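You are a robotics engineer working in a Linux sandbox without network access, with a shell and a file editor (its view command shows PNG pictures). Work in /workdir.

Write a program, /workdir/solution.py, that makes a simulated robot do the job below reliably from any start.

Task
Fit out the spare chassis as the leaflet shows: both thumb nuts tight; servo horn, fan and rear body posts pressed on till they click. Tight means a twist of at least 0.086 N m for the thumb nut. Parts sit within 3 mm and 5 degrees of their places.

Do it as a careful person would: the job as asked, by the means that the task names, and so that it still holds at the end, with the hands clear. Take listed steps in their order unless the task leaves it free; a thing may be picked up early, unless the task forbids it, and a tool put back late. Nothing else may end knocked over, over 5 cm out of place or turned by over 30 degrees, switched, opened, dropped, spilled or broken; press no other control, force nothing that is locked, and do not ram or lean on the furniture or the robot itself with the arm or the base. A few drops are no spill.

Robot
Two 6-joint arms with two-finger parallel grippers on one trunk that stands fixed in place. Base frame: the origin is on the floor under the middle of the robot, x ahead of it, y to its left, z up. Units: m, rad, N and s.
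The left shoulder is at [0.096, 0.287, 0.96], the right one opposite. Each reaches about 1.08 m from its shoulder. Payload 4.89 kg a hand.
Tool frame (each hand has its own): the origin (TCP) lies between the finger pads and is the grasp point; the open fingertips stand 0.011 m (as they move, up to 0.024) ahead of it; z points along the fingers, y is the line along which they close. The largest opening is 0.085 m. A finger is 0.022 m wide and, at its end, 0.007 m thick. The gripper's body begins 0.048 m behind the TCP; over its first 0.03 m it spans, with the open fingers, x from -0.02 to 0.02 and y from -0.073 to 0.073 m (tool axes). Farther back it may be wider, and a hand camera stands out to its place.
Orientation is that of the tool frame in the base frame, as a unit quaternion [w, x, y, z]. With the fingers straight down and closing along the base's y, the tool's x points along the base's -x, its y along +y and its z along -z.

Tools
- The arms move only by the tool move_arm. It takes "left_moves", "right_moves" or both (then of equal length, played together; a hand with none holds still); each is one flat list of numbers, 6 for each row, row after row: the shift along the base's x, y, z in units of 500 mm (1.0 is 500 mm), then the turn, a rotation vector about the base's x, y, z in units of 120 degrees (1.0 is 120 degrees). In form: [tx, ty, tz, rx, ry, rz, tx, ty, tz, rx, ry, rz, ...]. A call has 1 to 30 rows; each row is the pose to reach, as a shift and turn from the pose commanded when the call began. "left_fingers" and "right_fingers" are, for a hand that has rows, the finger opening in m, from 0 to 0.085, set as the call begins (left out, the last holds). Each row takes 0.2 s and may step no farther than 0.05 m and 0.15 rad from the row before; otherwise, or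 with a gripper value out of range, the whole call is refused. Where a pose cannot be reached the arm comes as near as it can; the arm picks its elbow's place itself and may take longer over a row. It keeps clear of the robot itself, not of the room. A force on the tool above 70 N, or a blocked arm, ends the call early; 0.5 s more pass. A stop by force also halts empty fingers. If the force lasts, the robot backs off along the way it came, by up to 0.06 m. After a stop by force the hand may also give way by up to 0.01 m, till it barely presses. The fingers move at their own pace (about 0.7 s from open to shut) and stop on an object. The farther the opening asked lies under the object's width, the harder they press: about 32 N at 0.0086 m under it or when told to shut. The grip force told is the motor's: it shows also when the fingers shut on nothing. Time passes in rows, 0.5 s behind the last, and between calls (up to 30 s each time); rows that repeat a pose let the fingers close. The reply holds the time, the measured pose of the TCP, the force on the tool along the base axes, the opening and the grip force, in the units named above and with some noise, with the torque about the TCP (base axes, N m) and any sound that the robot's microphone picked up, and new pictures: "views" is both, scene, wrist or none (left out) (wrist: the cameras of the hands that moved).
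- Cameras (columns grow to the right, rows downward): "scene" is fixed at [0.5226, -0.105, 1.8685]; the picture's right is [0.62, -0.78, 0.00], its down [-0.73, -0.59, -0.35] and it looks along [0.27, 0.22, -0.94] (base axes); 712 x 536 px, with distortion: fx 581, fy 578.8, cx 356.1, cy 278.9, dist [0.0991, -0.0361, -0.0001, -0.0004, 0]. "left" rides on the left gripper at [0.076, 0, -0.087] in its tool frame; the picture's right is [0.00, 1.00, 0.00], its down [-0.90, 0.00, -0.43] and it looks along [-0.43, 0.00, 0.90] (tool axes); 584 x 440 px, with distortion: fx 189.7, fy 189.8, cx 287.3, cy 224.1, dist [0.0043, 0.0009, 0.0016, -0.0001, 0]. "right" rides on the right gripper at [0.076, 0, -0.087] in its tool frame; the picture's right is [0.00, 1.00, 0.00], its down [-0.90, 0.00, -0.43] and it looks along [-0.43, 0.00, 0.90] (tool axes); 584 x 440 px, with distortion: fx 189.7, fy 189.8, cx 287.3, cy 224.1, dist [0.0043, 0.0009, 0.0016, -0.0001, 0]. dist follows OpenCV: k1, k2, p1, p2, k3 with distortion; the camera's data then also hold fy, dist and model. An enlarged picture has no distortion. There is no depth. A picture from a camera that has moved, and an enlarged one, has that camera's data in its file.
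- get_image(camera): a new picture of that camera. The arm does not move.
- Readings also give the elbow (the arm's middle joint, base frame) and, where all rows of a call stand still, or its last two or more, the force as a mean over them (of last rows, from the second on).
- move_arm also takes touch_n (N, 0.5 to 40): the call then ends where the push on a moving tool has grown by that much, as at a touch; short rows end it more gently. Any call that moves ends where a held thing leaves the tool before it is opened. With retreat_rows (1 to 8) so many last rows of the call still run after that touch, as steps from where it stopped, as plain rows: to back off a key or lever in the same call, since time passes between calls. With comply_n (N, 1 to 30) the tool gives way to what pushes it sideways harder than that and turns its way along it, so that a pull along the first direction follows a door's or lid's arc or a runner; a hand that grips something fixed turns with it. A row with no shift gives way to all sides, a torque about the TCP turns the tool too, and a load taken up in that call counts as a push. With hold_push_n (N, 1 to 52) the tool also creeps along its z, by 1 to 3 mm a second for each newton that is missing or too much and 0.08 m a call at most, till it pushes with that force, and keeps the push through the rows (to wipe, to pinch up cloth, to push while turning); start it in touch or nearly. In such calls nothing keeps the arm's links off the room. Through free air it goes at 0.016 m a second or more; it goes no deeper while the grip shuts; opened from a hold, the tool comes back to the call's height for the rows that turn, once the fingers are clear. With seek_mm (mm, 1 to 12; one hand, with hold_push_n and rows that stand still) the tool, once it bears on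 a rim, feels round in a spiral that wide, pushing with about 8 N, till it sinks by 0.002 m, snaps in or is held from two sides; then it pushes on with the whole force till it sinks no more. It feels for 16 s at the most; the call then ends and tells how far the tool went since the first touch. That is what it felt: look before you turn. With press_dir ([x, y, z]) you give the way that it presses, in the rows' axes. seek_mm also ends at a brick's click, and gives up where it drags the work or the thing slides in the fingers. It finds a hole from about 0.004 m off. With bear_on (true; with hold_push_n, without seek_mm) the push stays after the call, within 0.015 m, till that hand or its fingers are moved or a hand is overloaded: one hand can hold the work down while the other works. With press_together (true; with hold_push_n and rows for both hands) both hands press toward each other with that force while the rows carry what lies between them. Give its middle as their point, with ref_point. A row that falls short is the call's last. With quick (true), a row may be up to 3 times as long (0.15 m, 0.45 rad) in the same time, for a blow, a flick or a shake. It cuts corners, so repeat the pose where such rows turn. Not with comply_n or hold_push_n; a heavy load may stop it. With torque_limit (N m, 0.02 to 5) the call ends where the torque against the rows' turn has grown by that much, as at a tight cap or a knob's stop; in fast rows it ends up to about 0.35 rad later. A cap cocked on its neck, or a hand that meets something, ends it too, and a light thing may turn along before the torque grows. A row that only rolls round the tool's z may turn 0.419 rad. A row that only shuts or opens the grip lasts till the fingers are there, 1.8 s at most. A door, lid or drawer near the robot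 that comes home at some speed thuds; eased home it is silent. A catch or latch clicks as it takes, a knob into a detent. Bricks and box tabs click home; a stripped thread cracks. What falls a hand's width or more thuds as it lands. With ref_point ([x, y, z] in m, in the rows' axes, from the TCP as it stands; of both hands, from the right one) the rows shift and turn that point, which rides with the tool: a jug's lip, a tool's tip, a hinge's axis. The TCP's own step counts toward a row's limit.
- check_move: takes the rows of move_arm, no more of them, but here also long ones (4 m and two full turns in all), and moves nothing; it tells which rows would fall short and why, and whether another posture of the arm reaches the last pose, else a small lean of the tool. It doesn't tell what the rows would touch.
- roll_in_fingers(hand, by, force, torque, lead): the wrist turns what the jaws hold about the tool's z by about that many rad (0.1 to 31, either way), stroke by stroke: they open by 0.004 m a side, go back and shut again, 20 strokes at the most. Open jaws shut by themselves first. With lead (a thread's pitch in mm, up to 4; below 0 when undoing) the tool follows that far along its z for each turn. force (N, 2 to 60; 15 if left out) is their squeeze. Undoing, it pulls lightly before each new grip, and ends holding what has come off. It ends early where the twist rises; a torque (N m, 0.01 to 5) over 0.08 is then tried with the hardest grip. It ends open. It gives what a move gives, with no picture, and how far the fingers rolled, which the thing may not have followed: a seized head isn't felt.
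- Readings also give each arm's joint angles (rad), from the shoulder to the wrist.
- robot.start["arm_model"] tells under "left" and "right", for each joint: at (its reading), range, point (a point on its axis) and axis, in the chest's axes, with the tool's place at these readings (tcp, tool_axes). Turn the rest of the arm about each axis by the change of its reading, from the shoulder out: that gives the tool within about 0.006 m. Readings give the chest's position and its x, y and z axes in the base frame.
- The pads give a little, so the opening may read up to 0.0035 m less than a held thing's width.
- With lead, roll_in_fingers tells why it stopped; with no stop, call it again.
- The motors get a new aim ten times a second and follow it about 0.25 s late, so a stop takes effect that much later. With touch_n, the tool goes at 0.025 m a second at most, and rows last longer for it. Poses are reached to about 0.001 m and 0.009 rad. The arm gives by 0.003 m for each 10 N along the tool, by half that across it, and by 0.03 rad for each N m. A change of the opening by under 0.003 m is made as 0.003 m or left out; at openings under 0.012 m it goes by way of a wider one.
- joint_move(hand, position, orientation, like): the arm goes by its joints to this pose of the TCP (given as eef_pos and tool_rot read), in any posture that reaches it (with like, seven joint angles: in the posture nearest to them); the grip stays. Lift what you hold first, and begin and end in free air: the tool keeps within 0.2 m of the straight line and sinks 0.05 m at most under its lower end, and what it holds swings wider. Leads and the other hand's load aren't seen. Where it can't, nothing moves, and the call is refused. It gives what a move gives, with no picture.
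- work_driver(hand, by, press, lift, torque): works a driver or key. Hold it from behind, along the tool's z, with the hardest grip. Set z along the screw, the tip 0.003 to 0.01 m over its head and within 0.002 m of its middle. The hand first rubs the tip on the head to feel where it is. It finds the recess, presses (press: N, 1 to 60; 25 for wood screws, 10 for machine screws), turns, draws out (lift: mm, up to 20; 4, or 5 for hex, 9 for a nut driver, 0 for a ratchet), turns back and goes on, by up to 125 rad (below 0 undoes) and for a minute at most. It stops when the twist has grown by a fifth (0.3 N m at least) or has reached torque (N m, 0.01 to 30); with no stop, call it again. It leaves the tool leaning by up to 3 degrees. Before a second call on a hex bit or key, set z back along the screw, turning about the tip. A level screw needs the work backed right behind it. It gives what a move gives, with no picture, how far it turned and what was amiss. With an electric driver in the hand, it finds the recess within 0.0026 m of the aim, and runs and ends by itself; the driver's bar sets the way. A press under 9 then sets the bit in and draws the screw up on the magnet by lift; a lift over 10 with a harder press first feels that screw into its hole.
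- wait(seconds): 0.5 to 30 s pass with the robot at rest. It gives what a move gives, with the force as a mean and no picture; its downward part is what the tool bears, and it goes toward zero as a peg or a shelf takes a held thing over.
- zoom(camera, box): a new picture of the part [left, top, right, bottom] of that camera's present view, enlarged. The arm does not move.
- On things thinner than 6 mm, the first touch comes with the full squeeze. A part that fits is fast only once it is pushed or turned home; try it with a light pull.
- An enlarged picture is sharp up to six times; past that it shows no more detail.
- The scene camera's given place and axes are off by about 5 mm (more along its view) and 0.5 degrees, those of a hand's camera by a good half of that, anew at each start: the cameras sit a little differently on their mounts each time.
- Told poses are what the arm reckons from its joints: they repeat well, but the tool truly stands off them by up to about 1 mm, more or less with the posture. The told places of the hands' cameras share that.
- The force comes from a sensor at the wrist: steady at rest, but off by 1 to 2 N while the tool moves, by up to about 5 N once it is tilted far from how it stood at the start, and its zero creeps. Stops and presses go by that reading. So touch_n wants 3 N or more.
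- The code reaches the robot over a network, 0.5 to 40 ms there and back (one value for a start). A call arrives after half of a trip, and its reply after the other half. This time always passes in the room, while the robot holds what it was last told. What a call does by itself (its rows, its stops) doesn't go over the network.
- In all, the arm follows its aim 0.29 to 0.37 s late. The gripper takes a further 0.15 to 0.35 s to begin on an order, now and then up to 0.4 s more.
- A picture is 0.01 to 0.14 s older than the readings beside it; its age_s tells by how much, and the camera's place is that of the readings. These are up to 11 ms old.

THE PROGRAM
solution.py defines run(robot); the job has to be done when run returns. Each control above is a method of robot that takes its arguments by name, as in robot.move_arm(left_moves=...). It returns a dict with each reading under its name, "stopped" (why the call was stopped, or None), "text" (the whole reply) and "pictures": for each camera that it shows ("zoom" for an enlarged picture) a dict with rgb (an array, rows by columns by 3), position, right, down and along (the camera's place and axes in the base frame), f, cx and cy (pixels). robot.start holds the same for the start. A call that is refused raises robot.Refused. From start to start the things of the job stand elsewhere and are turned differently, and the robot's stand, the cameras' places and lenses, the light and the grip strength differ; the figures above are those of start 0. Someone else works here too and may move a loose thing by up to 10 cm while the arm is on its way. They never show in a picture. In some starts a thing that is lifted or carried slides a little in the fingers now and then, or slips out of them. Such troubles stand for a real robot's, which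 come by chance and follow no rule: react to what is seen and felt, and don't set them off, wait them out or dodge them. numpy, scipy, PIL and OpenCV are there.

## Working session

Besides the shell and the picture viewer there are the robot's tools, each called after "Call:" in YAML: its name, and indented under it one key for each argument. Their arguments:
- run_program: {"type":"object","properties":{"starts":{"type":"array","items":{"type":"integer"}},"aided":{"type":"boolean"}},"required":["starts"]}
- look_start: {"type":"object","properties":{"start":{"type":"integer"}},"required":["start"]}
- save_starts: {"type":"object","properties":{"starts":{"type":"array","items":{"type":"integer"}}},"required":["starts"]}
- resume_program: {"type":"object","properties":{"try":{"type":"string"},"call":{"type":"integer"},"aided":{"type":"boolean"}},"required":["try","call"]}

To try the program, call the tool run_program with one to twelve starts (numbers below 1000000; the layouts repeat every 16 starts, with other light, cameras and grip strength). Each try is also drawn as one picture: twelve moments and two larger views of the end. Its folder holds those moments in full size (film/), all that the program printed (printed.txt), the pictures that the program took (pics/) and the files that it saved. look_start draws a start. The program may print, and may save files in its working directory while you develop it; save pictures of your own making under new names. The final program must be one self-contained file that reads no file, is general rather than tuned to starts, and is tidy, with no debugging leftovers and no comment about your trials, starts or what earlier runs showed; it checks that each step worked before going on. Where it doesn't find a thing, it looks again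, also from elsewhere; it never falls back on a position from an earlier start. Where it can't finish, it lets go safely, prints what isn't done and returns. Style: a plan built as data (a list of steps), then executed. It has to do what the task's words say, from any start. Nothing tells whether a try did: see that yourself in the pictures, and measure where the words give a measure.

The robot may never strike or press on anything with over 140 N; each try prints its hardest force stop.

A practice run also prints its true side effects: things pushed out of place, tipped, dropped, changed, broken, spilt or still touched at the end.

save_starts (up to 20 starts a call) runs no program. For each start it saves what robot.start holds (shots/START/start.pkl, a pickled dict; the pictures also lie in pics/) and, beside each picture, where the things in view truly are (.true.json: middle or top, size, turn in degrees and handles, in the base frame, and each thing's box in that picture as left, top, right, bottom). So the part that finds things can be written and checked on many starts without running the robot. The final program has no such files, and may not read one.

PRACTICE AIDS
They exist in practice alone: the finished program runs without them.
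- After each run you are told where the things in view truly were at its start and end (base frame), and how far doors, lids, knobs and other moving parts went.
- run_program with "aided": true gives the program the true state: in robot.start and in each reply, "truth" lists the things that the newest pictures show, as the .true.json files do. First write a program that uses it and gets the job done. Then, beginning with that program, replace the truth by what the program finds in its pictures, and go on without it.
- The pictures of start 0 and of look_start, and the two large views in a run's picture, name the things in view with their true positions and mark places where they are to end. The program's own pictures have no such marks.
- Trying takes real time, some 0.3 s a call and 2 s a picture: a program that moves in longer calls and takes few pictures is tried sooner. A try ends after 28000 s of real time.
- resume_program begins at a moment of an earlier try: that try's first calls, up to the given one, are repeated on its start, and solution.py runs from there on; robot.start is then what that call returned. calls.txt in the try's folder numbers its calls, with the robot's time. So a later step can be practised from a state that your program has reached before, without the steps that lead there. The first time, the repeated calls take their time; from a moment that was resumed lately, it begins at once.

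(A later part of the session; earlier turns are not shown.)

```bash
cd /workdir && cat dev.py o.py build.sh cl.sh ed.py; grep -n "STATE\|At the" runs/028_start48/log.txt | tail -30; grep -n "STATE\|At the" runs/028_start49/log.txt | tail -20
```

```text
# ======== development harness
import pickle, time, traceback, functools, os, io
np.set_printoptions(precision=2, suppress=True, linewidth=200)
_D = dict(n=0, views=0, t0=time.time(), log=None, truth=None)
def LOG(*a):
    if _D['log'] is None: _D['log'] = open('log.txt', 'w')
    _D['log'].write(' '.join(map(str, a)) + '\n'); _D['log'].flush()
def _pp(p): return '%s T%.1f y%.1f' % ((p[:3, 3] * 1000).round(1), tilt_of(p) / DEG, np.arctan2(p[1, 0], p[0, 0]) / DEG)
_call = Arm.call
def _call2(self, control, **a):
    r = _call(self, control, **a); _D['n'] += 1; R = self.readings
    if control != 'zoom':
        o = ' '.join(str(len(v) // 6) if k.endswith('moves') else '%s=%s' % (k.replace('left_', '').replace('right_', '')[:5], np.round(v, 4).tolist() if not isinstance(v, (str, bool)) else v) for k, v in a.items() if k not in ('hand', 'press_dir'))
        if control != 'wait' or r or R.get('sound'):
            LOG('  #%d %.0fs %s %s -> %s L%.0f F%s Mz%.2f w%.1f g%.0f' % (_D['n'], R['t'], control[:4], o, (self.pose[:3, 3] * 1000).round(1), lean_of(self.pose) / DEG,
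                self.force.round(1), R[self.name + '_moment'][2], self.width * 1000, R[self.name + '_grasp_force']), 'TOUCH' if r and 'as much as was asked' in r else r or '',
                ' | '.join(l for l in R['text'].split('\n') if l and not l.startswith(('t:', 'left_', 'right_', 'chest', 'left joints', 'right joints', 'stopped in row'))))
    return r
Arm.call = _call2
_look = Arm.look
def _look2(self, *a, **k):
    v = _look(self, *a, **k); v.index = _D['views']; _D['views'] += 1
    d = dict(v.__dict__); d['rgb'] = cv2.imencode('.png', v.rgb)[1]; d['truth'] = self.readings.get('truth'); d['call'] = _D['n']
    d['things'] = [(t.kind.name, t.pose, t.held, t.step and t.step.name) for t in _D['job'].bench.things]
    os.makedirs('views', exist_ok=True); pickle.dump(d, open('views/%03d.pkl' % v.index, 'wb'))
    LOG('  view %d zoom %.1f' % (v.index, v.focal / 190))
    return v
Arm.look = _look2
def _show(x):
    if isinstance(x, Thing): return x.kind.name
    if isinstance(x, Step): return x.name
    if isinstance(x, Arm): return x.name
    if isinstance(x, Kind): return x.name
    if isinstance(x, View): return 'v%d' % x.index
    if isinstance(x, Route): return '%s c%.1f lean %.0f/%.0f w%.0f/%.0f/%.0f' % (x.arm.name, x.cost, lean_of(x.source @ x.grasp) / DEG, lean_of(x.target @ x.grasp) / DEG, x.width / MM, x.opening / MM, x.release / MM)
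    if isinstance(x, np.ndarray) and x.shape == (4, 4): return _pp(x)
    if isinstance(x, (float, np.floating)): return '%.3g' % x
    if isinstance(x, (bool, np.bool_, int, str)) or x is None: return str(x)
    if isinstance(x, tuple): return ' '.join(map(_show, x))
    return ''
def _trace(f, before=False):
    @functools.wraps(f)
    def g(*a, **k):
        if before: LOG('>', f.__name__, *map(_show, a))
        t = time.process_time()
        try: r = f(*a, **k)
        except Trouble as e:
            LOG('!', f.__name__, e); raise
        if not before or r is not None: LOG('=', f.__name__, *map(_show, a), '->', _show(r), '[%.0fs]' % (time.process_time() - t) if time.process_time() - t > 2 else '')
        return r
    return g
for _n in [n for n in vars(Job) if callable(getattr(Job, n)) and n not in ('__init__', 'go', 'sight', 'height_left', 'follow_held', 'follow_chassis', 'refit', 'guesses', 'sits', 'still_held', 'stroke_start', 'views_of', 'let_go', 'park', 'carry', 'learn_held')]:
    setattr(Job, _n, _trace(getattr(Job, _n), True))
Bench.route = _trace(Bench.route); Bench.place_aside = _trace(Bench.place_aside); locate = _trace(locate); mount_error = _trace(mount_error)
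_mt = Bench.matches
def _mt2(self, thing, views, tumbled=False):
    t = time.process_time(); r = _mt(self, thing, views, tumbled)
    LOG('  matches', thing.kind.name, 'tumbled' * tumbled, ' | '.join('%.2f %s' % (q, _pp(p)) for q, p in r[:2]), '[%.0fs]' % (time.process_time() - t)); return r
Bench.matches = _mt2
_fe = fit_edges
def fit_edges(sights, pose, *a, **k):
    p, s = _fe(sights, pose, *a, **k)
    import sys
    who = sys._getframe(1).f_code.co_name
    if who not in ('<listcomp>', 'refine', 'mount_error', 'follow_held', '<genexpr>'):
        ax = k.get('axes', np.eye(3))
        L = sys._getframe(1).f_locals; name = (L.get('thing') or L.get('part')).kind.name
        LOG('  fit %s %s share %.2f d%s r%s -> %s' % (who, name, s, ((p - pose)[:3, 3] @ ax * 1000).round(2), (turn_vector(p[:3, :3] @ pose[:3, :3].T) @ ax / DEG).round(2), _pp(p)))
    _D['shares'].append(s)
    return p, s
_D['shares'] = []
_fh = Job.follow_held
def _fh2(self, view, part):
    _D['shares'] = []
    h = part.held; s = _fh(self, view, part); g = part.held
    LOG('  held %s share %.2f/%.2f d%s r%s' % (part.kind.name, _D['shares'][0], max(_D['shares'][1:]), ((g - h)[:3, 3] * 1000).round(2), (turn_vector(g[:3, :3] @ h[:3, :3].T) / DEG).round(2))); return s
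Job.follow_held = _fh2
_cf = Job.confirm
def _cf2(self, part, step, height=0.0, leeway=1.0):
    _D['shares'] = []
    try: _cf(self, part, step, height, leeway)
    finally:
        d, a = part.kind.gap(part.pose, raised(self.bench.place_of(step), height)); LOG('  confirmed', step.name, 'shares', np.round(_D['shares'][1:3], 2), 'off %.1f %.1f' % (d / MM, a / DEG))
Job.confirm = _cf2
_hl = Job.height_left
def _hl2(self, *a):
    r = _hl(self, *a)
    if _D.get('left') != round(r * 1000, 1): LOG('  left %.1f' % (r * 1000))
    _D['left'] = round(r * 1000, 1); return r
Job.height_left = _hl2
def _save(job, tag):
    st = dict(n=_D['n'], views=_D['views'], active=job.active and job.active.name, mat=job.bench.mat, clutter=job.bench.clutter,
              job={k: v for k, v in vars(job).items() if k not in ('readings', 'arms', 'bench', 'active')},
              things=[{k: (v.name if k == 'step' and v else v) for k, v in vars(t).items() if k != 'kind'} for t in job.bench.things],
              arms={n: {k: v for k, v in vars(a).items() if k not in ('robot', 'readings')} for n, a in job.arms.items()},
              readings={k: v for k, v in job.readings.items() if k != 'pictures'})
    os.makedirs('states', exist_ok=True); pickle.dump(st, open('states/%s.pkl' % tag, 'wb')); LOG('STATE', tag, 'call', _D['n'])
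def _load(robot, path):
    st = pickle.load(open(path, 'rb')); job = Job(type('R', (), dict(start=dict(st['readings'], pictures={n: d['lens'] for n, d in st['arms'].items()})))); job.__dict__.update(st['job'])
    for n, d in st['arms'].items():
        a = job.arms[n]; a.__dict__.update(d); a.robot = robot
    job.active = job.arms.get(st['active']); job.bench.mat, job.bench.clutter = st['mat'], st['clutter']
    for t, d in zip(job.bench.things, st['things']):
        t.__dict__.update(d); t.step = next((s for s in PLAN if s.name == d['step']), None)
    _D.update(n=st['n'], views=st['views']); return job
_KINDS = {'spare chassis': CHASSIS, 'saddle pack': PACK, 'battery strap': STRAP, 'steering servo': SERVO, 'radio receiver': RECEIVER, 'speed control': CONTROL, 'foam bumper': BUMPER, 'bumper plate': PLATE, 'thumb nut': NUT, 'body post': POST, 'servo horn': HORN, 'cooling fan': FAN}
def _verdict(truth):
    T = [t for t in truth if t['name'] in _KINDS]
    c = next(t for t in T if t['name'] == 'spare chassis'); R = spin(c['yaw'] * DEG)
    C = make_pose(np.array(c['centre']) * [1, 1, 0] + UP * TABLE + R @ [0.016, 0, 0], R); out = []
    for step in PLAN:
        P = C @ step.place if step.base is CHASSIS else C @ next(s for s in PLAN if s.kind is step.base).place @ step.place
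        m = apply(P, step.kind.middle); t = min((t for t in T if _KINDS[t['name']] is step.kind), key=lambda t: np.linalg.norm(t['centre'] - m), default=None)
        if t is None: out.append(step.name + ' ?'); continue
        d = (t['centre'] - m) @ R * 1000; n = len(step.kind.symmetries); a = (t['yaw'] - np.arctan2(P[1, 0], P[0, 0]) / DEG + 180 / n) % (360 / n) - 180 / n
        out.append('%s%s %s y%.0f T%.0f' % ('**' if np.linalg.norm(d) > 2.5 or t['tilt'] > 3 or (n < 9 and abs(a) > 3) else '', step.name.split()[-1], ','.join('%.0f' % x for x in d), a * (n < 9), t['tilt']))
    return '; '.join(out)
RESUME, UNTIL, SKIP = None, 99, ()
def run(robot):
    failed = []
    try:
        if RESUME:
            job = _D['job'] = _load(robot, '/workdir/runs/%s/states/%d.pkl' % RESUME)
        else:
            job = _D['job'] = Job(robot); job.survey()
        for i, step in enumerate(PLAN):
            if (RESUME[1] if RESUME else 0) <= i < UNTIL and i not in SKIP and len(failed) < 2:
                _save(job, i)
                try: job.carry_out(step)
                except Trouble: failed.append(step.name); job.finish()
        _save(job, min(UNTIL, 14))
        job.finish()
        if job.readings.get('truth') is not None:
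            v = _verdict(robot.get_image(camera='scene')['truth']); LOG('VERDICT', v); print(';'.join(x for x in v.split(';') if '**' in x) or 'all in place')
    except Exception:
        LOG(traceback.format_exc()); print(traceback.format_exc()[-150:])
    print('failed', failed, 'real %.0f cpu %.0f robot %.0f calls %d' % (time.time() - _D['t0'], time.process_time(), job.readings['t'], _D['n']))
def print(*a, _p=print):
    LOG('PRINT', *a); _p(*a)
ATTEMPTS = 4
#!/bin/bash
# build.sh [extra dev files]
cd /workdir; cat src/*.py > core.py; cat core.py "$@" > solution.py; python3 -c "import ast;ast.parse(open('solution.py').read())"
#!/bin/bash
# cl.sh run from to : compact log lines
sed -n "$2,$3p" runs/$1/log.txt | grep -v "^> \(find\|inspect\|let_go\|park\|mount\|put_in\|carry_out\)\|^= inspect\|^! \|^= overview\|${X:-^zzz}" | sed -e 's/  */ /g' -e 's/finge=/f=/' -e "${MZ:-s/ Mz[-0-9.]*//}" -e 's/ move / m/' -e 's/ L0 / /' -e 's/fit refit /~/' -e 's/share //' -e 's/\(steering\|battery\|thumb\|foam\|speed\|body\) //g' | cut -c1-${W:-140}
def sub(f,a,b):
    f='src/'+[x for x in __import__('os').listdir('src') if x.startswith(str(f))][0]
    s=open(f).read(); assert s.count(a)==1,(f,s.count(a),a); open(f,'w').write(s.replace(a,b))
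def between(f,a,b,new):
    f='src/'+[x for x in __import__('os').listdir('src') if x.startswith(str(f))][0]
    s=open(f).read(); assert s.count(a)==1,(f,s.count(a),a); i=s.index(a); j=s.index(b,i+1); open(f,'w').write(s[:i]+new+s[j:])
109:STATE 0 call 69
157:STATE 1 call 97
223:STATE 2 call 137
300:STATE 3 call 187
360:STATE 4 call 226
414:STATE 5 call 258
460:STATE 6 call 285
507:STATE 7 call 312
564:STATE 8 call 346
714:STATE 9 call 467
899:STATE 10 call 619
927:PRINT At the foam bumper: the left arm did not arrive (stopped in row 3 (left hand): the held thing left the tool; the commanded pose is now the measured one).
983:PRINT At the foam bumper: the left arm did not arrive (stopped in row 4 (left hand): the held thing left the tool; the commanded pose is now the measured one).
1008:PRINT At the foam bumper: the fingers did not close on the foam bumper.
1034:PRINT At the foam bumper: the fingers did not close on the foam bumper.
1038:STATE 11 call 704
1097:PRINT At the bumper plate: the bumper plate does not sit in its place.
1170:PRINT At the bumper plate: the bumper plate does not sit in its place.
1264:PRINT At the bumper plate: the bumper plate does not sit in its place.
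1339:PRINT At the bumper plate: the bumper plate does not sit in its place.
1343:STATE 14 call 887
99:STATE 0 call 60
146:STATE 1 call 87
213:STATE 2 call 128
262:STATE 3 call 156
308:STATE 4 call 183
361:STATE 5 call 214
410:STATE 6 call 243
458:STATE 7 call 270
506:STATE 8 call 297
671:STATE 9 call 430
693:PRINT At the rear thumb nut: the fingers met something on the way to the thumb nut.
726:PRINT At the rear thumb nut: the left arm did not arrive (stopped in row 6 (left hand): the held thing left the tool; the commanded pose is now the measured one).
908:PRINT At the rear thumb nut: the nut does not take the thread this way up.
940:PRINT At the rear thumb nut: the right arm did not arrive (stopped in row 13 (right hand): the held thing left the tool; the commanded pose is now the measured one).
945:STATE 10 call 633
994:PRINT At the foam bumper: the foam bumper slipped out of the fingers.
1052:STATE 11 call 701
1109:STATE 12 call 735
1159:STATE 13 call 765
1211:STATE 14 call 797
```

```bash
cd /workdir && W=170 ./cl.sh 028_start48 899 1038
```

```text
STATE 10 call 619
 #620 1051s m1 -> [689.8 98.1 841.4] F[0. 0.2 0.1] w21.8 g0 
 #621 1055s m14 f=0.085 -> [963.9 493.6 843.6] L24 F[ 0.1 -0.1 1.3] w85.1 g0 
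 view 116 zoom 3.1
 #624 1059s m4 f=0.085 -> [1029.9 552.1 845.6] L24 F[0.6 0.1 0.9] w85.1 g0 
 view 117 zoom 2.3
= locate bumper [1032.6 527.4 740. ] T0.0 y-137.8 True -> 1.06 [1033.5 527.3 739.9] T0.0 y-137.6 
= route bumper bumper -> left c2.5 lean 45/45 w42/54/50 False [16s]
> pick bumper left c2.5 lean 45/45 w42/54/50
 #627 1080s m12 f=0.054 -> [1028. 532.7 814.8] L45 F[ 0.7 -0.7 0.7] w54.4 g0 
 view 118 zoom 2.0
 fit pick bumper 0.94 d[-0.31 -0.3 0.07] r[0. 0.07 0.12] -> [1033.2 527. 739.9] T0.1 y-137.5
 #630 1083s m1 -> [1028. 532.4 799.5] L45 F[ 0.5 -0.7 0.5] w54.4 g0 
 #631 1085s m8 touch=4 -> [1028.2 532.5 764.2] L45 F[ 0.2 -0.8 0.9] w54.4 g0 
 #632 1088s m2 f=0.033 -> [1027.8 533.5 764.2] L45 F[ 1.3 -0.5 1.5] w38.1 g3 stopped in row 2 (left hand): the held thing left the tool; the commanded pose is now the mea
 view 119 zoom 3.2
> lift left bumper bumper
 #635 1091s m4 -> [1027.8 533.7 780.4] L45 F[ 0.2 -0.5 0.8] w33.6 g10 
= lift left bumper bumper -> True 
> set_down left bumper [860. 330. 740.] T0.0 y-135.0 0.05
 #636 1092s m9 -> [983.1 483. 819.4] L45 F[ 0.7 -0.6 0.9] w33.6 g0 stopped in row 3 (left hand): the held thing left the tool; the commanded pose is now the measured one 
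PRINT At the bumper: the left arm did not arrive (stopped in row 3 (left hand): the held thing left the tool; the commanded pose is now the measured one).
> recover bumper
 #637 1097s m11 f=0.085 -> [1004.9 507.7 849.9] L12 F[0.4 0.3 1. ] w84.8 g0 
 view 120 zoom 2.2
 #640 1100s m3 f=0.085 -> [939.3 445.6 849.5] L12 F[0.7 0.4 1.1] w84.8 g0 
 view 121 zoom 3.1
 ~narrow stand 0.00 d[0. 0. 0.] r[0. 0. 0.] -> [800. 460. 740.5] T0.0 y-0.0
= locate bumper [988.3 477.6 740. ] T0.1 y-136.8 True -> 1.03 [1034.9 527.8 739.3] T0.0 y-137.5 
= route bumper bumper -> left c2.6 lean 38/38 w42/54/50 False [3s]
> pick bumper left c2.6 lean 38/38 w42/54/50
 #643 1108s m11 f=0.054 -> [1031.9 532.1 816. ] L37 F[ 0.4 -1. 0.5] w54.1 g0 
 view 122 zoom 2.0
 fit pick bumper 0.96 d[-0.55 -0.59 0.34] r[ 0. -0.08 0.05] -> [1034.4 527.2 739.6] T0.1 y-137.5
 #646 1110s m1 -> [1030.1 531.2 800.7] L37 F[ 0.7 -0.9 0.4] w54.1 g0 
 #647 1112s m8 touch=4 -> [1030.2 531.2 765.6] L38 F[ 0.6 -0.6 0.7] w54.1 g0 
 #648 1114s m2 f=0.033 -> [1030. 531.3 765.4] L37 F[ 0.3 -0.9 2.8] w35.2 g6 
 view 123 zoom 3.0
> lift left bumper bumper
 #651 1116s m4 -> [1030. 532. 780.2] L37 F[ 0.1 -0.5 -0.2] w34.9 g5 
= lift left bumper bumper -> True 
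> set_down left bumper [880. 370. 740.] T0.0 y-90.0 0.05
 #652 1120s m11 -> [873.9 370. 795.9] L38 F[0.4 0.2 1.9] w34.9 g6 
 view 124 zoom 3.0
 held bumper 0.82/0.84 d[-0.09 0.01 0.11] r[-0.02 0.02 -0.01]
 #655 1123s m1 -> [874.2 369.9 788.2] L37 F[0.8 0. 2.1] w34.9 g6 
 #656 1125s m9 touch=3 -> [874.1 369.9 765.2] L37 F[1.6 0.4 1.7] w34.9 g6 TOUCH 
 #657 1127s m2 f=0.05 -> [874.1 369.9 765.3] L37 F[1.2 0.1 2. ] w50.6 g0 
 #658 1128s m3 -> [874.2 370.1 800.9] L37 F[0.8 0.1 1.1] w50.6 g0 
 #659 1129s m1 -> [874.3 370.1 809.9] L37 F[1. 0. 1.] w50.6 g0 
 #660 1132s m8 f=0.085 -> [885. 414.7 849.8] F[ 0. -0.4 0.5] w85.1 g0 
 view 125 zoom 2.2
 #663 1136s m3 f=0.085 -> [885.3 325.5 850.5] F[0.1 0.1 0.5] w85.1 g0 
 view 126 zoom 2.2
 ~chassis 1.00 d[ 0.66 0.17 -0.11] r[ 0. -0. -0.01] -> [715.5 188.2 740. ] T0.0 y-75.5
 ~narrow stand 0.71 d[ 0.66 -1.69 0.27] r[-0.01 -0.01 0.06] -> [800.6 458.3 740.8] T0.0 y0.0
= locate bumper [879.9 369.9 739.1] T0.1 y-90.0 True -> 1.09 [880.2 369.6 740.1] T0.0 y-89.8 
= route bumper bumper -> left c3.4 lean 0/0 w42/54/46 True [2s]
> pick bumper left c3.4 lean 0/0 w42/54/46
 #666 1143s m3 f=0.054 -> [884.8 369.6 827.1] F[0.1 0.2 0.4] w54.4 g0 
 view 127 zoom 2.4
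 fit pick bumper 0.99 d[-0.12 0.16 -0.07] r[ 0.03 0.03 -0.03] -> [880.1 369.8 740. ] T0.0 y-89.9
 #669 1145s m1 -> [884.1 369.6 811.8] F[ 0.4 -0.1 1. ] w54.4 g0 
 #670 1147s m7 touch=4 -> [884.1 369.3 776.9] F[ 1. -0.4 0.9] w54.4 g0 
 #671 1150s m2 f=0.033 -> [883.7 369.3 776.5] F[-1.1 -0.4 2.8] w34.6 g10 
 view 128 zoom 2.0
> lift left bumper bumper
 #674 1152s m4 -> [883.7 369.6 792.3] F[0.8 0. 0.3] w32.6 g0 stopped in row 4 (left hand): the held thing left the tool; the commanded pose is now the measured one 
PRINT At the bumper: the left arm did not arrive (stopped in row 4 (left hand): the held thing left the tool; the commanded pose is now the measured one).
> recover bumper
 #675 1154s m1 -> [883.7 369.6 811.9] F[0.3 0. 0. ] w32.6 g0 
 #676 1157s m3 f=0.085 -> [884.3 414. 851.6] F[ 0.4 -0.4 0.8] w85.1 g0 
 view 129 zoom 2.3
 #679 1159s m3 f=0.085 -> [884.7 323.7 851.2] F[0.4 0. 0.5] w85.1 g0 
 view 130 zoom 2.2
 ~chassis 0.90 d[0.21 0.05 0.06] r[ 0. -0. -0.06] -> [715.7 188.3 740. ] T0.0 y-75.6
 ~narrow stand 0.74 d[ 0.2 -0.09 -0.02] r[ 0. -0. 0.07] -> [800.8 458.2 740.8] T0.0 y0.1
= locate bumper [879.6 369.6 740.2] T0.2 y-89.9 True -> 1.08 [880.4 370.6 740.1] T0.0 y-89.9 
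= route bumper bumper -> left c2.8 lean 0/0 w42/54/46 True 
> pick bumper left c2.8 lean 0/0 w42/54/46
 #682 1166s m4 f=0.054 -> [880.5 371.3 827.5] F[0.2 0. 1.6] w54.4 g0 
 view 131 zoom 2.5
 fit pick bumper 0.99 d[-0.15 0.05 -0.03] r[ 0.15 -0.02 -0.04] -> [880.3 370.7 740. ] T0.2 y-90.0
 #685 1168s m1 -> [880.1 370.6 812. ] F[ 0.5 -0.4 0.7] w54.4 g0 
 #686 1170s m7 touch=4 -> [879.7 370.4 777.3] F[ 0.5 -0.7 0.9] w54.4 g0 
 #687 1171s m2 f=0.033 -> [879.8 370.4 778.8] F[-0.2 -0.4 4.1] w33.3 g9 
 #688 1173s m2 f=0.054 -> [879.8 370.5 777. ] F[ 0.4 -0.2 0.9] w53.8 g0 
PRINT At the bumper: the fingers did not close on the bumper.
> recover bumper
 #689 1174s m2 f=0.0578 -> [879.8 370.5 777. ] F[ 0.3 -0.1 1.2] w57.6 g0 
 #690 1176s m1 -> [879.8 370.3 807.5] F[ 0.8 -0.3 0.9] w57.6 g0 
 #691 1178s m4 f=0.085 -> [884.4 415. 850.7] F[ 0.1 -0.3 0.7] w85.1 g0 
 view 132 zoom 2.3
 #694 1181s m5 f=0.085 -> [885.3 326.7 851.6] F[ 0.1 -0.1 0.6] w85.1 g0 
 view 133 zoom 2.2
 ~chassis 1.00 d[-0.16 -0.04 -0.04] r[-0. 0. 0.03] -> [715.6 188.2 740. ] T0.0 y-75.6
 ~narrow stand 0.64 d[-0.17 0.04 -0.01] r[-0. 0.01 0.04] -> [800.7 458.2 740.7] T0.0 y0.1
= locate bumper [880.3 370.7 740. ] T0.2 y-90.0 True -> 1.05 [880.2 370.8 740.1] T0.0 y-90.0 
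= route bumper bumper -> left c3.9 lean 8/7 w42/54/46 True [2s]
> pick bumper left c3.9 lean 8/7 w42/54/46
 #697 1189s m4 f=0.054 -> [879.5 371. 826.7] L7 F[ 0.3 -0.1 0.7] w54.4 g0 
 view 134 zoom 2.5
 fit pick bumper 0.97 d[-0.05 -0.01 -0.07] r[ 0.03 0.04 -0.02] -> [880.2 370.8 740. ] T0.1 y-90.0
 #700 1191s m1 -> [879.8 370.9 811.9] L7 F[ 0.2 -0.1 1. ] w54.4 g0 
 #701 1193s m8 touch=4 -> [879.7 371. 777. ] L7 F[ 0.3 -0.7 0.8] w54.4 g0 
 #702 1195s m2 f=0.033 -> [879.7 371.1 776.9] L7 F[ 0.3 -0.2 0.9] w33.9 g9 
 #703 1197s m2 f=0.054 -> [879.7 371. 777. ] L7 F[ 0.7 -0.2 0.8] w54.4 g0 
PRINT At the bumper: the fingers did not close on the bumper.
> finish 
 #704 1201s m14 -> [ 549.9 600.2 1100.2] F[ 0.6 -0.4 0.4] w54.4 g0 
STATE 11 call 704
```

```bash
cd /workdir; for r in runs/02[5-8]_start*; do grep -H "foam bumper" $r/log.txt | grep "PRINT" | cut -c1-150; done
```

```text
runs/025_start16/log.txt:PRINT At the foam bumper: the foam bumper is not in the fingers as it was.
runs/025_start16/log.txt:PRINT At the foam bumper: the foam bumper is not in the fingers as it was.
runs/025_start16/log.txt:PRINT At the foam bumper: the foam bumper is not in the fingers as it was.
runs/025_start16/log.txt:PRINT At the foam bumper: the foam bumper is not in the fingers as it was.
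runs/025_start16/log.txt:PRINT At the foam bumper: the foam bumper is not in the fingers as it was.
runs/025_start16/log.txt:PRINT At the foam bumper: the foam bumper is not in the fingers as it was.
runs/025_start16/log.txt:PRINT At the foam bumper: the foam bumper is not in the fingers as it was.
runs/025_start16/log.txt:PRINT failed ['foam bumper', 'bumper plate'] real 3083 cpu 565 robot 2005 calls 1154
runs/025_start2/log.txt:PRINT At the foam bumper: the foam bumper is not in the fingers as it was.
runs/025_start2/log.txt:PRINT At the foam bumper: the foam bumper is not in the fingers as it was.
runs/025_start2/log.txt:PRINT At the foam bumper: the foam bumper is not in the fingers as it was.
runs/025_start2/log.txt:PRINT At the foam bumper: the foam bumper is not in the fingers as it was.
runs/025_start2/log.txt:PRINT At the foam bumper: the foam bumper is not in the fingers as it was.
runs/025_start2/log.txt:PRINT At the foam bumper: the foam bumper is not in the fingers as it was.
runs/025_start2/log.txt:PRINT At the foam bumper: the fingers did not close on the foam bumper.
runs/025_start2/log.txt:PRINT failed ['fan', 'foam bumper'] real 3047 cpu 509 robot 1957 calls 1040
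runs/026_start15/log.txt:PRINT At the foam bumper: there is no way to take the foam bumper.
runs/026_start15/log.txt:PRINT At the foam bumper: there is no way to take the foam bumper.
runs/026_start15/log.txt:PRINT At the foam bumper: there is no way to take the foam bumper.
runs/026_start15/log.txt:PRINT At the foam bumper: there is no way to take the foam bumper.
runs/026_start15/log.txt:PRINT failed ['rear thumb nut', 'foam bumper'] real 2828 cpu 379 robot 2181 calls 1239
runs/026_start3/log.txt:PRINT At the foam bumper: there is no way to take the foam bumper.
runs/026_start3/log.txt:PRINT At the foam bumper: there is no way to take the foam bumper.
runs/026_start3/log.txt:PRINT At the foam bumper: there is no way to take the foam bumper.
runs/026_start3/log.txt:PRINT At the foam bumper: there is no way to take the foam bumper.
runs/026_start3/log.txt:PRINT failed ['foam bumper', 'bumper plate'] real 1913 cpu 288 robot 1244 calls 737
runs/027_start34/log.txt:PRINT At the foam bumper: the left arm did not arrive (stopped in row 4 (left hand): the held thing left the tool; the comman
runs/027_start41/log.txt:PRINT At the foam bumper: the foam bumper slipped out of the fingers.
runs/027_start41/log.txt:PRINT At the foam bumper: the foam bumper does not sit in its place.
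runs/027_start41/log.txt:PRINT At the foam bumper: there is no way to take the foam bumper.
runs/027_start41/log.txt:PRINT At the foam bumper: there is no way to take the foam bumper.
runs/027_start41/log.txt:PRINT failed ['foam bumper'] real 3025 cpu 427 robot 1575 calls 847
runs/027_start45/log.txt:PRINT At the foam bumper: the fingers met something on the way to the foam bumper.
runs/027_start47/log.txt:PRINT At the foam bumper: the foam bumper is not in the fingers as it was.
runs/028_start35/log.txt:PRINT At the foam bumper: the foam bumper is not in the fingers as it was.
runs/028_start36/log.txt:PRINT At the foam bumper: the foam bumper is not in the fingers as it was.
runs/028_start36/log.txt:PRINT At the foam bumper: the fingers met something on the way to the foam bumper.
runs/028_start36/log.txt:PRINT At the foam bumper: the fingers met something on the way to the foam bumper.
runs/028_start36/log.txt:PRINT At the foam bumper: the fingers met something on the way to the foam bumper.
runs/028_start36/log.txt:PRINT failed ['foam bumper', 'bumper plate'] real 3829 cpu 505 robot 1626 calls 891
runs/028_start41/log.txt:PRINT At the foam bumper: the foam bumper slipped out of the fingers.
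runs/028_start48/log.txt:PRINT At the foam bumper: the left arm did not arrive (stopped in row 3 (left hand): the held thing left the tool; the comman
runs/028_start48/log.txt:PRINT At the foam bumper: the left arm did not arrive (stopped in row 4 (left hand): the held thing left the tool; the comman
runs/028_start48/log.txt:PRINT At the foam bumper: the fingers did not close on the foam bumper.
runs/028_start48/log.txt:PRINT At the foam bumper: the fingers did not close on the foam bumper.
runs/028_start48/log.txt:PRINT failed ['foam bumper', 'bumper plate'] real 3430 cpu 396 robot 1539 calls 887
runs/028_start49/log.txt:PRINT At the foam bumper: the foam bumper slipped out of the fingers.
runs/028_start51/log.txt:PRINT At the foam bumper: the left arm did not arrive (stopped in row 4 (left hand): the held thing left the tool; the comman
runs/028_start51/log.txt:PRINT At the foam bumper: the foam bumper slipped out of the fingers.
```

```bash
cd /workdir && for r in runs/02[78]_start*; do echo $r; awk '/^STATE 10/,/^STATE 11/' $r/log.txt | grep -A6 "finge=0.03[0-9]* ->" | grep "#" | sed -e 's/  */ /g' -e 's/ Mz[-0-9.]*//' -e 's/\[[0-9. -]*\] L/L/' -e 's/stopped in row.*held thing.*/LEFT/' | cut -c1-90 | awk '{printf "%s | ", $0} END {print ""}' | sed -e 's/#[0-9]* [0-9]*s move //g' -e 's/F\[[-0-9. ]*\]//g'; done
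```

```text
runs/027_start34
 2 finge=0.033 -> L0  w35.7 g5  |  4 -> L0  w35.3 g5  |  2 finge=0.033 -> L0  w35.3 g6  |  4 -> L0  w35.3 g6  | 
runs/027_start35
 2 finge=0.037 -> L16  w39.2 g4  |  4 -> L16  w38.8 g3  |  17 -> L16  w38.8 g3  |  2 finge=0.033 -> L0  w35.6 g5  |  4 -> L0  w35.6 g5  | 
runs/027_start36

runs/027_start37
 2 finge=0.033 -> L30  w35.7 g5  |  4 -> L30  w35.7 g5  |  11 -> L30  w35.7 g5  |  2 finge=0.033 -> L0  w35.7 g6  |  4 -> L0  w35.7 g5  | 
runs/027_start38
 2 finge=0.033 -> L8  w34.7 g6  |  4 -> L8  w34.7 g6  | 
runs/027_start39
 2 finge=0.033 -> L38  w35.3 g6  |  4 -> L38  w34.8 g6  |  22 -> L38  w34.8 g6  |  2 finge=0.033 -> L0  w35.3 g6  |  4 -> L0  w34.8 g6  | 
runs/027_start41
 2 finge=0.033 -> L8  w38.0 g3 LEFT |  4 -> L8  w32.8 g0  |  2 finge=0.033 -> L8  w34.4 g10 LEFT |  4 -> L8  w34.9 g6  | 
runs/027_start42
 2 finge=0.033 -> L15  w35.3 g6  |  4 -> L15  w34.7 g5  | 
runs/027_start43
 2 finge=0.033 -> L0  w35.6 g5  |  4 -> L0  w35.6 g5  |  9 -> L0  w35.6 g6  |  2 finge=0.033 -> L0  w35.6 g5  |  4 -> L0  w35.6 g5  | 
runs/027_start45
 2 finge=0.033 -> L0  w34.8 g6  |  4 -> L0  w34.8 g6  | 
runs/027_start46
 2 finge=0.033 -> L0  w35.6 g6  |  4 -> L0  w35.3 g5  | 
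runs/027_start47
 2 finge=0.037 -> L16  w38.9 g4  |  4 -> L16  w38.9 g4  |  14 -> L16  w38.9 g4  |  2 finge=0.033 -> L0  w35.6 g7  |  4 -> L0  w35.3 g5  |  2 finge=0.033 -> L0  w34.9 g6  |  4 -> L0  w34.9 g6  | 
runs/028_start35
 2 finge=0.037 -> L16  w38.8 g4  |  4 -> L16  w38.8 g4  |  17 -> L16  w38.8 g3  |  2 finge=0.033 -> L0  w35.6 g5  |  4 -> L0  w35.6 g4  |  2 finge=0.033 -> L0  w35.6 g6  |  4 -> L0  w35.2 g5  | 
runs/028_start36
 2 finge=0.033 -> L0  w35.7 g6  |  4 -> L0  w35.3 g5  | 
runs/028_start37
 2 finge=0.033 -> L30  w35.7 g5  |  4 -> L30  w35.2 g5  |  11 -> L30  w35.2 g5  |  2 finge=0.033 -> L1  w35.7 g5  |  4 -> L0  w35.2 g5  | 
runs/028_start40
 2 finge=0.033 -> L0  w35.6 g6  |  4 -> L0  w35.1 g4  | 
runs/028_start41
 2 finge=0.033 -> L7  w36.7 g12  |  4 -> L7  w34.9 g6  |  2 finge=0.033 -> L12  w42.0 g28  |  4 -> L12  w42.0 g28  | 
runs/028_start44
 2 finge=0.033 -> L0  w35.3 g6  |  4 -> L0  w35.3 g6  | 
runs/028_start48
 2 finge=0.033 -> L45  w38.1 g3 LEFT |  4 -> L45  w33.6 g10  |  9 -> L45  w33.6 g0 LEFT |  2 finge=0.033 -> L37  w35.2 g6  |  4 -> L37  w34.9 g5  |  11 -> L38  w34.9 g6  |  2 finge=0.033 -> L0  w34.6 g10  |  4 -> L0  w32.6 g0 LEFT |  2 finge=0.033 -> L0  w33.3 g9  |  2 finge=0.054 -> L0  w53.8 g0  |  2 finge=0.0578 -> L0  w57.6 g0  |  2 finge=0.033 -> L7  w33.9 g9  |  2 finge=0.054 -> L7  w54.4 g0  | 
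runs/028_start49
 2 finge=0.033 -> L0  w35.6 g6  |  4 -> L0  w35.1 g6  | 
runs/028_start50

runs/028_start51
 2 finge=0.037 -> L16  w39.2 g3  |  4 -> L16  w36.7 g0 LEFT |  2 finge=0.037 -> L16  w45.7 g0  |  4 -> L16  w38.5 g4  |  17 -> L16  w38.5 g4  |  2 finge=0.033 -> L1  w35.3 g6  |  4 -> L1  w35.3 g5  | 
runs/028_start52
 2 finge=0.033 -> L1  w35.2 g6  |  4 -> L1  w35.2 g5  | 
runs/028_start53
 2 finge=0.033 -> L37  w35.3 g6  |  4 -> L38  w35.3 g6  |  12 -> L38  w35.3 g6  |  2 finge=0.033 -> L0  w35.3 g6  |  4 -> L0  w35.3 g5  | 
```

```bash
cd /workdir && for r in runs/02[78]_start*; do echo "$r: $(awk '/^STATE 10/,/^STATE 11/' $r/log.txt | awk '/^> seat/,/^= seat/' | grep "#\|left \|^= seat" | grep -v "^> " | sed -e 's/  */ /g' -e 's/ Mz[-0-9.]*//' -e 's/\[[0-9. -]*\] L[0-9]*//' -e 's/stopped in row.*held thing.*/LEFT/' -e 's/#[0-9]* [0-9]*s move [0-9]* //' -e 's/= seat.*-> /=>/' -e 's/touch=/t/' -e 's/hold_=8 seek_=3/SEEK/' -e 's/->//' -e 's/F\[ *[-0-9.]* *[-0-9.]* *\([-0-9.]*\) *\]/F\1/' | cut -c1-40 | tr -d '\n' | sed -e 's/  */ /g')"; done
```

```text
runs/027_start34:  left 75.7 t4.0 F-1.1 w35.3 g5 TOUCH left 49.4 t9 F-1.5 w35.3 g6 left 8.8=>True 
runs/027_start35:  left 76.1 t4.0 F-0.6 w35.6 g5 TOUCH left 66.8 t9 F2.2 w35.2 g4 left 10.0=>True 
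runs/027_start36: 
runs/027_start37:  left 76.4 t4.0 F1. w35.2 g5 TOUCH left 66.0 t9 F3.5 w34.7 g4 left 11.0=>True 
runs/027_start38:  left 76.3 t4.0 F-0.5 w34.7 g6 TOUCH left 67.5 t9 F2.4 w34.3 g5 left 9.9=>True 
runs/027_start39:  left 75.9 t4.0 F0.9 w34.8 g6 TOUCH left 68.2 t9 F-0.3 w34.8 g6 TOUCH left 66.6=>False left 76.3 t4.0 F-0.6 w34.8 g5 TOUCH left 66.8 t9 F3.9 w34.3 g5 left 11.6=>False left 75.9 t4.0 F1. w34.8 g6 TOUCH left 67.6 t9 F0.1 w35.3 g5 TOUCH left 66.6=>False left 76.6 t4.0 F-0.8 w34.8 g6 TOUCH left 66.9 t9 F2.6 w34.3 g6 left 10.3=>True 
runs/027_start41:  left 76.2 t4.0 F1. w34.9 g5 TOUCH left 66.6 t9 F2.2 w34.9 g5 TOUCH left 65.2=>False left 76.1 t4.0 F0.4 w34.9 g6 TOUCH left 67.1 SEEK F1.1 w34.9 g6 stopped in row 4 ( left -3.5=>True 
runs/027_start42:  left 76.1 t4.0 F0.4 w34.7 g6 TOUCH left 67.2 t9 F1.9 w34.3 g5 left 10.4=>True 
runs/027_start43:  left 76.0 t4.0 F-0.6 w35.6 g5 TOUCH left 66.6 t9 F1.3 w35.2 g4 left 9.7=>True 
runs/027_start45:  left 75.4 t4.0 F-0.3 w34.8 g6 TOUCH left 66.9 t9 F0.1 w42.0 g28 left 10.1=>True 
runs/027_start46:  left 76.1 t4.0 F1.7 w35.3 g6 TOUCH left 70.8 t9 F2.3 w35.3 g5 TOUCH left 67.3=>False left 76.1 t4.0 F1.2 w35.6 g5 TOUCH left 70.1 SEEK F2.1 w35.3 g5 stopped in row 4 ( left 0.0=>True 
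runs/027_start47:  left 75.7 t4.0 F-2.3 w34.6 g5 TOUCH left 48.9 t9 F0. w34.6 g4 LEFT left 13.8=>False left 76.0 t4.0 F-0.1 w34.9 g6 TOUCH left 66.7 t9 F2.8 w34.6 g5 left 10.8=>True 
runs/028_start35:  left 76.0 t4.0 F0.1 w35.2 g4 TOUCH left 33.8 t9 F-1. w41.6 g20 TOUCH left 31.1=>False left 75.5 t4.0 F0.8 w35.2 g4 left 9.6=>True 
runs/028_start36:  left 75.6 t4.0 F0.7 w35.3 g6 TOUCH left 69.8 t9 F0.6 w35.3 g6 TOUCH left 67.0=>False left 76.4 t4.0 F1.5 w35.7 g6 TOUCH left 67.9 SEEK F0.4 w42.4 g24 stopped in row 4 left 48.6 t9 F0.9 w42.4 g24 TOUCH left 48.3=>False 
runs/028_start37:  left 76.2 t4.0 F0.3 w35.2 g4 TOUCH left 67.5 t9 F3.8 w34.7 g4 left 10.2=>True 
runs/028_start40:  left 76.2 t4.0 F0.7 w35.1 g4 TOUCH left 65.3 t9 F0.6 w42.0 g32 left 9.5=>True 
runs/028_start41:  left 76.1 t4.0 F0.2 w42.0 g28 left 9.1=>True 
runs/028_start44:  left 75.8 t4.0 F0.1 w35.3 g6 TOUCH left 66.7 t9 F2.1 w34.3 g6 left 10.4=>True 
runs/028_start48: 
runs/028_start49:  left 75.8 t4.0 F-0.6 w35.1 g4 TOUCH left 46.9 t9 F-0.8 w42.9 g0 TOUCH left 44.6=>False 
runs/028_start50: 
runs/028_start51:  left 75.9 t4.0 F0.2 w35.3 g5 TOUCH left 60.1 t9 F2.5 w34.9 g5 left 10.1=>True 
runs/028_start52:  left 76.0 t4.0 F-1.2 w35.2 g5 TOUCH left 66.8 t9 F1.6 w34.7 g4 left 9.6=>True 
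runs/028_start53:  left 76.0 t4.0 F-1.4 w34.9 g4 TOUCH left 54.7 t9 F2.9 w34.9 g4 left 11.9=>False left 76.5 t4.0 F-1.1 w34.9 g5 TOUCH left 66.8 t9 F3.1 w34.9 g5 left 10.9=>True 
```

```bash
cd /workdir && W=150 X="^ *view\|^ *~\|^ *fit refit" ./cl.sh 028_start49 671 735; echo ...; W=150 X="^ *view\|^ *~\|^ *fit refit" ./cl.sh 028_start49 905 944
```

```text
STATE 9 call 430
 #431 743s m1 -> [795.9 213.6 841.6] F[ 0.3 -0.6 -0.8] w21.6 g0 
 #432 746s m9 f=0.085 -> [795.9 38. 851.6] F[ 0.4 0.1 -0.5] w85.3 g0 
 #435 749s m4 f=0.085 -> [827.5 -46.5 852.2] F[0.2 0. 0.3] w85.3 g0 
= locate nut [807.3 -1.4 746.4] T0.0 y19.9 True -> 1.02 [807.2 -1.5 746.8] T0.0 y13.0 
= route nut rear nut -> left c1.2 lean 0/0 w16/28/24 True 
> pick nut left c1.2 lean 0/0 w16/28/24
 #438 756s m12 f=0.028 -> [808.1 6.4 823.9] F[ 0.6 0. -0.1] w27.6 g0 
 fit pick nut 0.90 d[-0.11 0.05 0. ] r[ 0.01 -0. 0.1 ] -> [807.1 -1.5 746.8] T0.0 y-91.9
 #441 758s m1 -> [808. 6.3 808.3] F[ 0.5 -0.2 -0.2] w27.6 g0 
 #442 760s m7 touch=4 -> [807.8 6.4 775.4] F[ 0.8 -0.5 0.6] w27.6 g0 TOUCH 
PRINT At the rear nut: the fingers met something on the way to the nut.
> recover nut
 #443 762s m2 f=0.0316 -> [807.7 6.4 775.4] F[ 1. -0.8 -0.1] w31.7 g0 
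 #444 763s m2 -> [807.5 6.1 835.1] F[ 0.9 0. -0.7] w31.7 g0 
 #445 767s m11 f=0.085 -> [766.2 -2.5 852.1] F[ 0.5 0. -0.3] w85.3 g0 
 #448 770s m4 f=0.085 -> [856.1 -5.2 852.1] F[ 0.4 -0.4 -0.4] w85.3 g0 
= locate nut [807.1 -1.5 746.8] T0.0 y-91.9 True -> 1.02 [838.6 2.4 746. ] T0.0 y-23.7 [7s]
= route nut rear nut -> left c1.9 lean 0/0 w16/28/24 True [2s]
> pick nut left c1.9 lean 0/0 w16/28/24
 #451 784s m8 f=0.028 -> [837.4 6.3 823.7] F[ 1. -0.1 -0.5] w28.3 g0 
 fit pick nut 0.95 d[-0.16 -0.7 0.01] r[0.02 0. 0.01] -> [838.5 1.7 746. ] T0.0 y-68.7
 #454 786s m1 -> [837.1 5.7 809.2] F[ 0.4 0. -0.2] w28.3 g0 
 #455 788s m8 touch=4 -> [836.6 5.3 774. ] F[ 0.4 -0.2 -0.1] w28.3 g0 
 #456 789s m2 f=0.0 -> [836.5 5.3 774. ] F[ 0.4 -0.1 -0.3] w15.6 g33 
 fit learn_held nut 0.57 d[-0.59 0.03 -0.04] r[0. 0.04 0. ] -> [838.2 1.4 746.1] T0.5 y-68.7
> lift left nut rear nut
 #459 792s m4 -> [836.5 5.6 789.6] F[ 0.6 0.2 -0.9] w15.6 g33 
= lift left nut rear nut -> True 
> line_up left nut rear nut [0. 0. 0.] T0.0 y150.0
 #460 794s m12 -> [805.5 149.9 859. ] F[ 0.1 -0.7 -0.6] w0.0 g24 stopped in row 6 (left hand): the held thing left the tool; the commanded pose is now
PRINT At the rear nut: the left arm did not arrive (stopped in row 6 (left hand): the held thing left the tool; the commanded pose is now the measured
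> recover nut
 #461 799s m10 f=0.085 -> [771.6 124.4 845.6] F[ 0.3 -0.5 0.1] w85.3 g0 
 #464 802s m5 f=0.085 -> [852.9 164. 845.7] F[ 0.4 -0.2 -0.5] w85.3 g0 
...
 #612 1075s m2 f=0.022 -> [759. 369.5 796.8] F[ 0.9 -0.7 -0.2] w22.1 g0 
 #613 1076s m3 -> [759. 369.5 831.4] F[ 0.7 -0.5 -0.4] w22.1 g0 
PRINT At the rear nut: the nut does not take the thread this way up.
> recover nut
 #614 1077s m2 f=0.0261 -> [759. 369.5 831.4] F[ 0.7 -0.3 -0.3] w26.0 g0 
 #615 1079s m1 -> [758.7 369.4 841.3] F[ 0.6 -0.3 -0.6] w26.0 g0 
 #616 1084s m15 f=0.085 -> [728.4 397. 876.4] F[ 0.4 -0.5 -0.6] w85.3 g0 
 #619 1086s m3 f=0.085 -> [800.1 341.7 876.1] F[-0.1 -0.6 -0.4] w85.3 g0 
= locate nut [759.8 369.7 782.1] T180.0 y52.7 True -> 0.778 [759.2 369.6 771.3] T0.0 y20.6 [8s]
= route nut rear nut -> right c4.3 lean 52/38 w16/28/24 False [8s]
> pick nut right c4.3 lean 52/38 w16/28/24
 #622 1106s m11 -> [ 549.4 599.9 1099.4] F[ 0.7 -0.5 -0.6] w85.3 g0 
 #623 1113s m23 f=0.028 -> [756.2 351.6 841.6] L52 F[ 1. -3.3 1.8] w28.1 g0 
 fit pick nut 0.87 d[-1.55 0.28 -0. ] r[ 0.01 -0. -0.02] -> [757.7 369.9 782.3] T180.0 y80.6
 #626 1115s m1 -> [755.3 351.6 826.7] L52 F[ 0.9 -3.4 1.5] w28.1 g0 
 #627 1117s m8 touch=4 -> [755. 351.7 791. ] L53 F[ 1.6 -3.6 1.6] w28.1 g0 
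 #628 1119s m2 f=0.0 -> [755.4 351.7 792.6] L53 F[ 1.8 -3.2 4.2] w15.6 g33 
 fit learn_held nut 0.72 d[-0.32 -0.15 -0.02] r[ 0. -0.01 0.02] -> [758.4 369.8 783.1] T179.8 y80.5
> lift right nut rear nut
 #631 1122s m6 touch=4 -> [755.2 351.6 805.3] L52 F[ 1.2 -3.3 0.3] w15.6 g33 
= lift right nut rear nut -> True 
> set_down right nut [620. 250. 748.] T90.0 y15.0 0.024
 #632 1125s m21 -> [665.3 286.5 835.7] L37 F[ 1.6 -2.4 -1.2] w0.0 g26 stopped in row 13 (right hand): the held thing left the tool; the commanded pose
PRINT At the rear nut: the right arm did not arrive (stopped in row 13 (right hand): the held thing left the tool; the commanded pose is now the measu
> finish 
> recover nut
 #633 1130s m21 -> [ 549.8 -499.4 1099.5] F[ 2.4 0.3 -0.8] w0.0 g26 
```

```bash
cd /workdir && n=$(grep -n "STATE 2" runs/028_start50/log.txt | cut -d: -f1); W=150 X="^ *view\|^ *~\|^ *fit refit" ./cl.sh 028_start50 $n $((n+45))
```

```text
STATE 2 call 151
 #152 300s m9 f=0.085 -> [920.7 -10.3 834.4] L36 F[ 0.5 -0.5 0.9] w85.2 g0 
 #155 303s m4 f=0.085 -> [ 919.8 -101.1 834.8] L36 F[ 0.2 -0.7 0.5] w85.2 g0 
= locate control [968.3 -81.6 740. ] T0.0 y0.0 True -> 0.864 [971.4 -82.1 740. ] T0.0 y-7.6 
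= route control control -> right c5.6 lean 15/15 w36/48/40 True [4s]
> pick control right c5.6 lean 15/15 w36/48/40
 #158 316s m21 -> [ 549.9 599.9 1100.1] F[-0.1 -1.6 -0.5] w85.2 g0 
 #159 321s m17 f=0.048 -> [958. -79.8 820.6] L15 F[ 1.1 -1.3 0.3] w48.3 g0 
 fit pick control 0.88 d[-0.82 1.62 -0.15] r[-0.05 -0.27 0.1 ] -> [970.6 -80.5 739.9] T0.3 y-7.5
 #162 323s m1 -> [956.5 -77.8 806.4] L15 F[ 0.3 -1. 1.8] w48.3 g0 
 #163 325s m8 touch=4 -> [957.2 -78.1 771.2] L15 F[ 0.2 -1.1 1.6] w48.3 g0 
 #164 327s m2 f=0.016 -> [957.2 -78.1 771.4] L16 F[ 0.6 -0.9 2.3] w36.0 g25 
 fit learn_held control 0.76 d[-0.21 -0.18 -0.03] r[-0.04 0.2 0.01] -> [971. -80.5 739.9] T0.1 y-7.5
> lift right control control
 #167 330s m4 -> [956.8 -78.6 785. ] L16 F[ 0.4 -1.1 0.2] w20.1 g17 
= lift right control control -> True 
> line_up right control control [0. 0. 0.] T0.0 y0.0
 #168 335s m17 -> [659.2 197.6 856.8] L15 F[ 0.9 -0.9 -0.8] w20.1 g17 
PRINT At the control: the control slipped out of the fingers.
> recover control
 #169 340s m19 -> [ 549.6 -500.1 1100. ] F[ 0.7 -0.2 0.1] w20.1 g17 
 #170 344s m13 f=0.085 -> [619.4 209.9 853.6] F[0.3 0.3 0.3] w85.2 g0 
 #173 347s m4 f=0.085 -> [709.4 210.7 853.6] F[ 0.2 -0.2 -0.4] w85.2 g0 
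= locate control [659.5 211.5 743. ] T0.3 y90.2 True -> 0.213 [669. 197.9 763.9] T114.2 y141.0 [9s]
 #176 360s m4 f=0.085 -> [664.3 254.9 913.2] F[ 0.4 -1.2 0.5] w85.2 g0 
```

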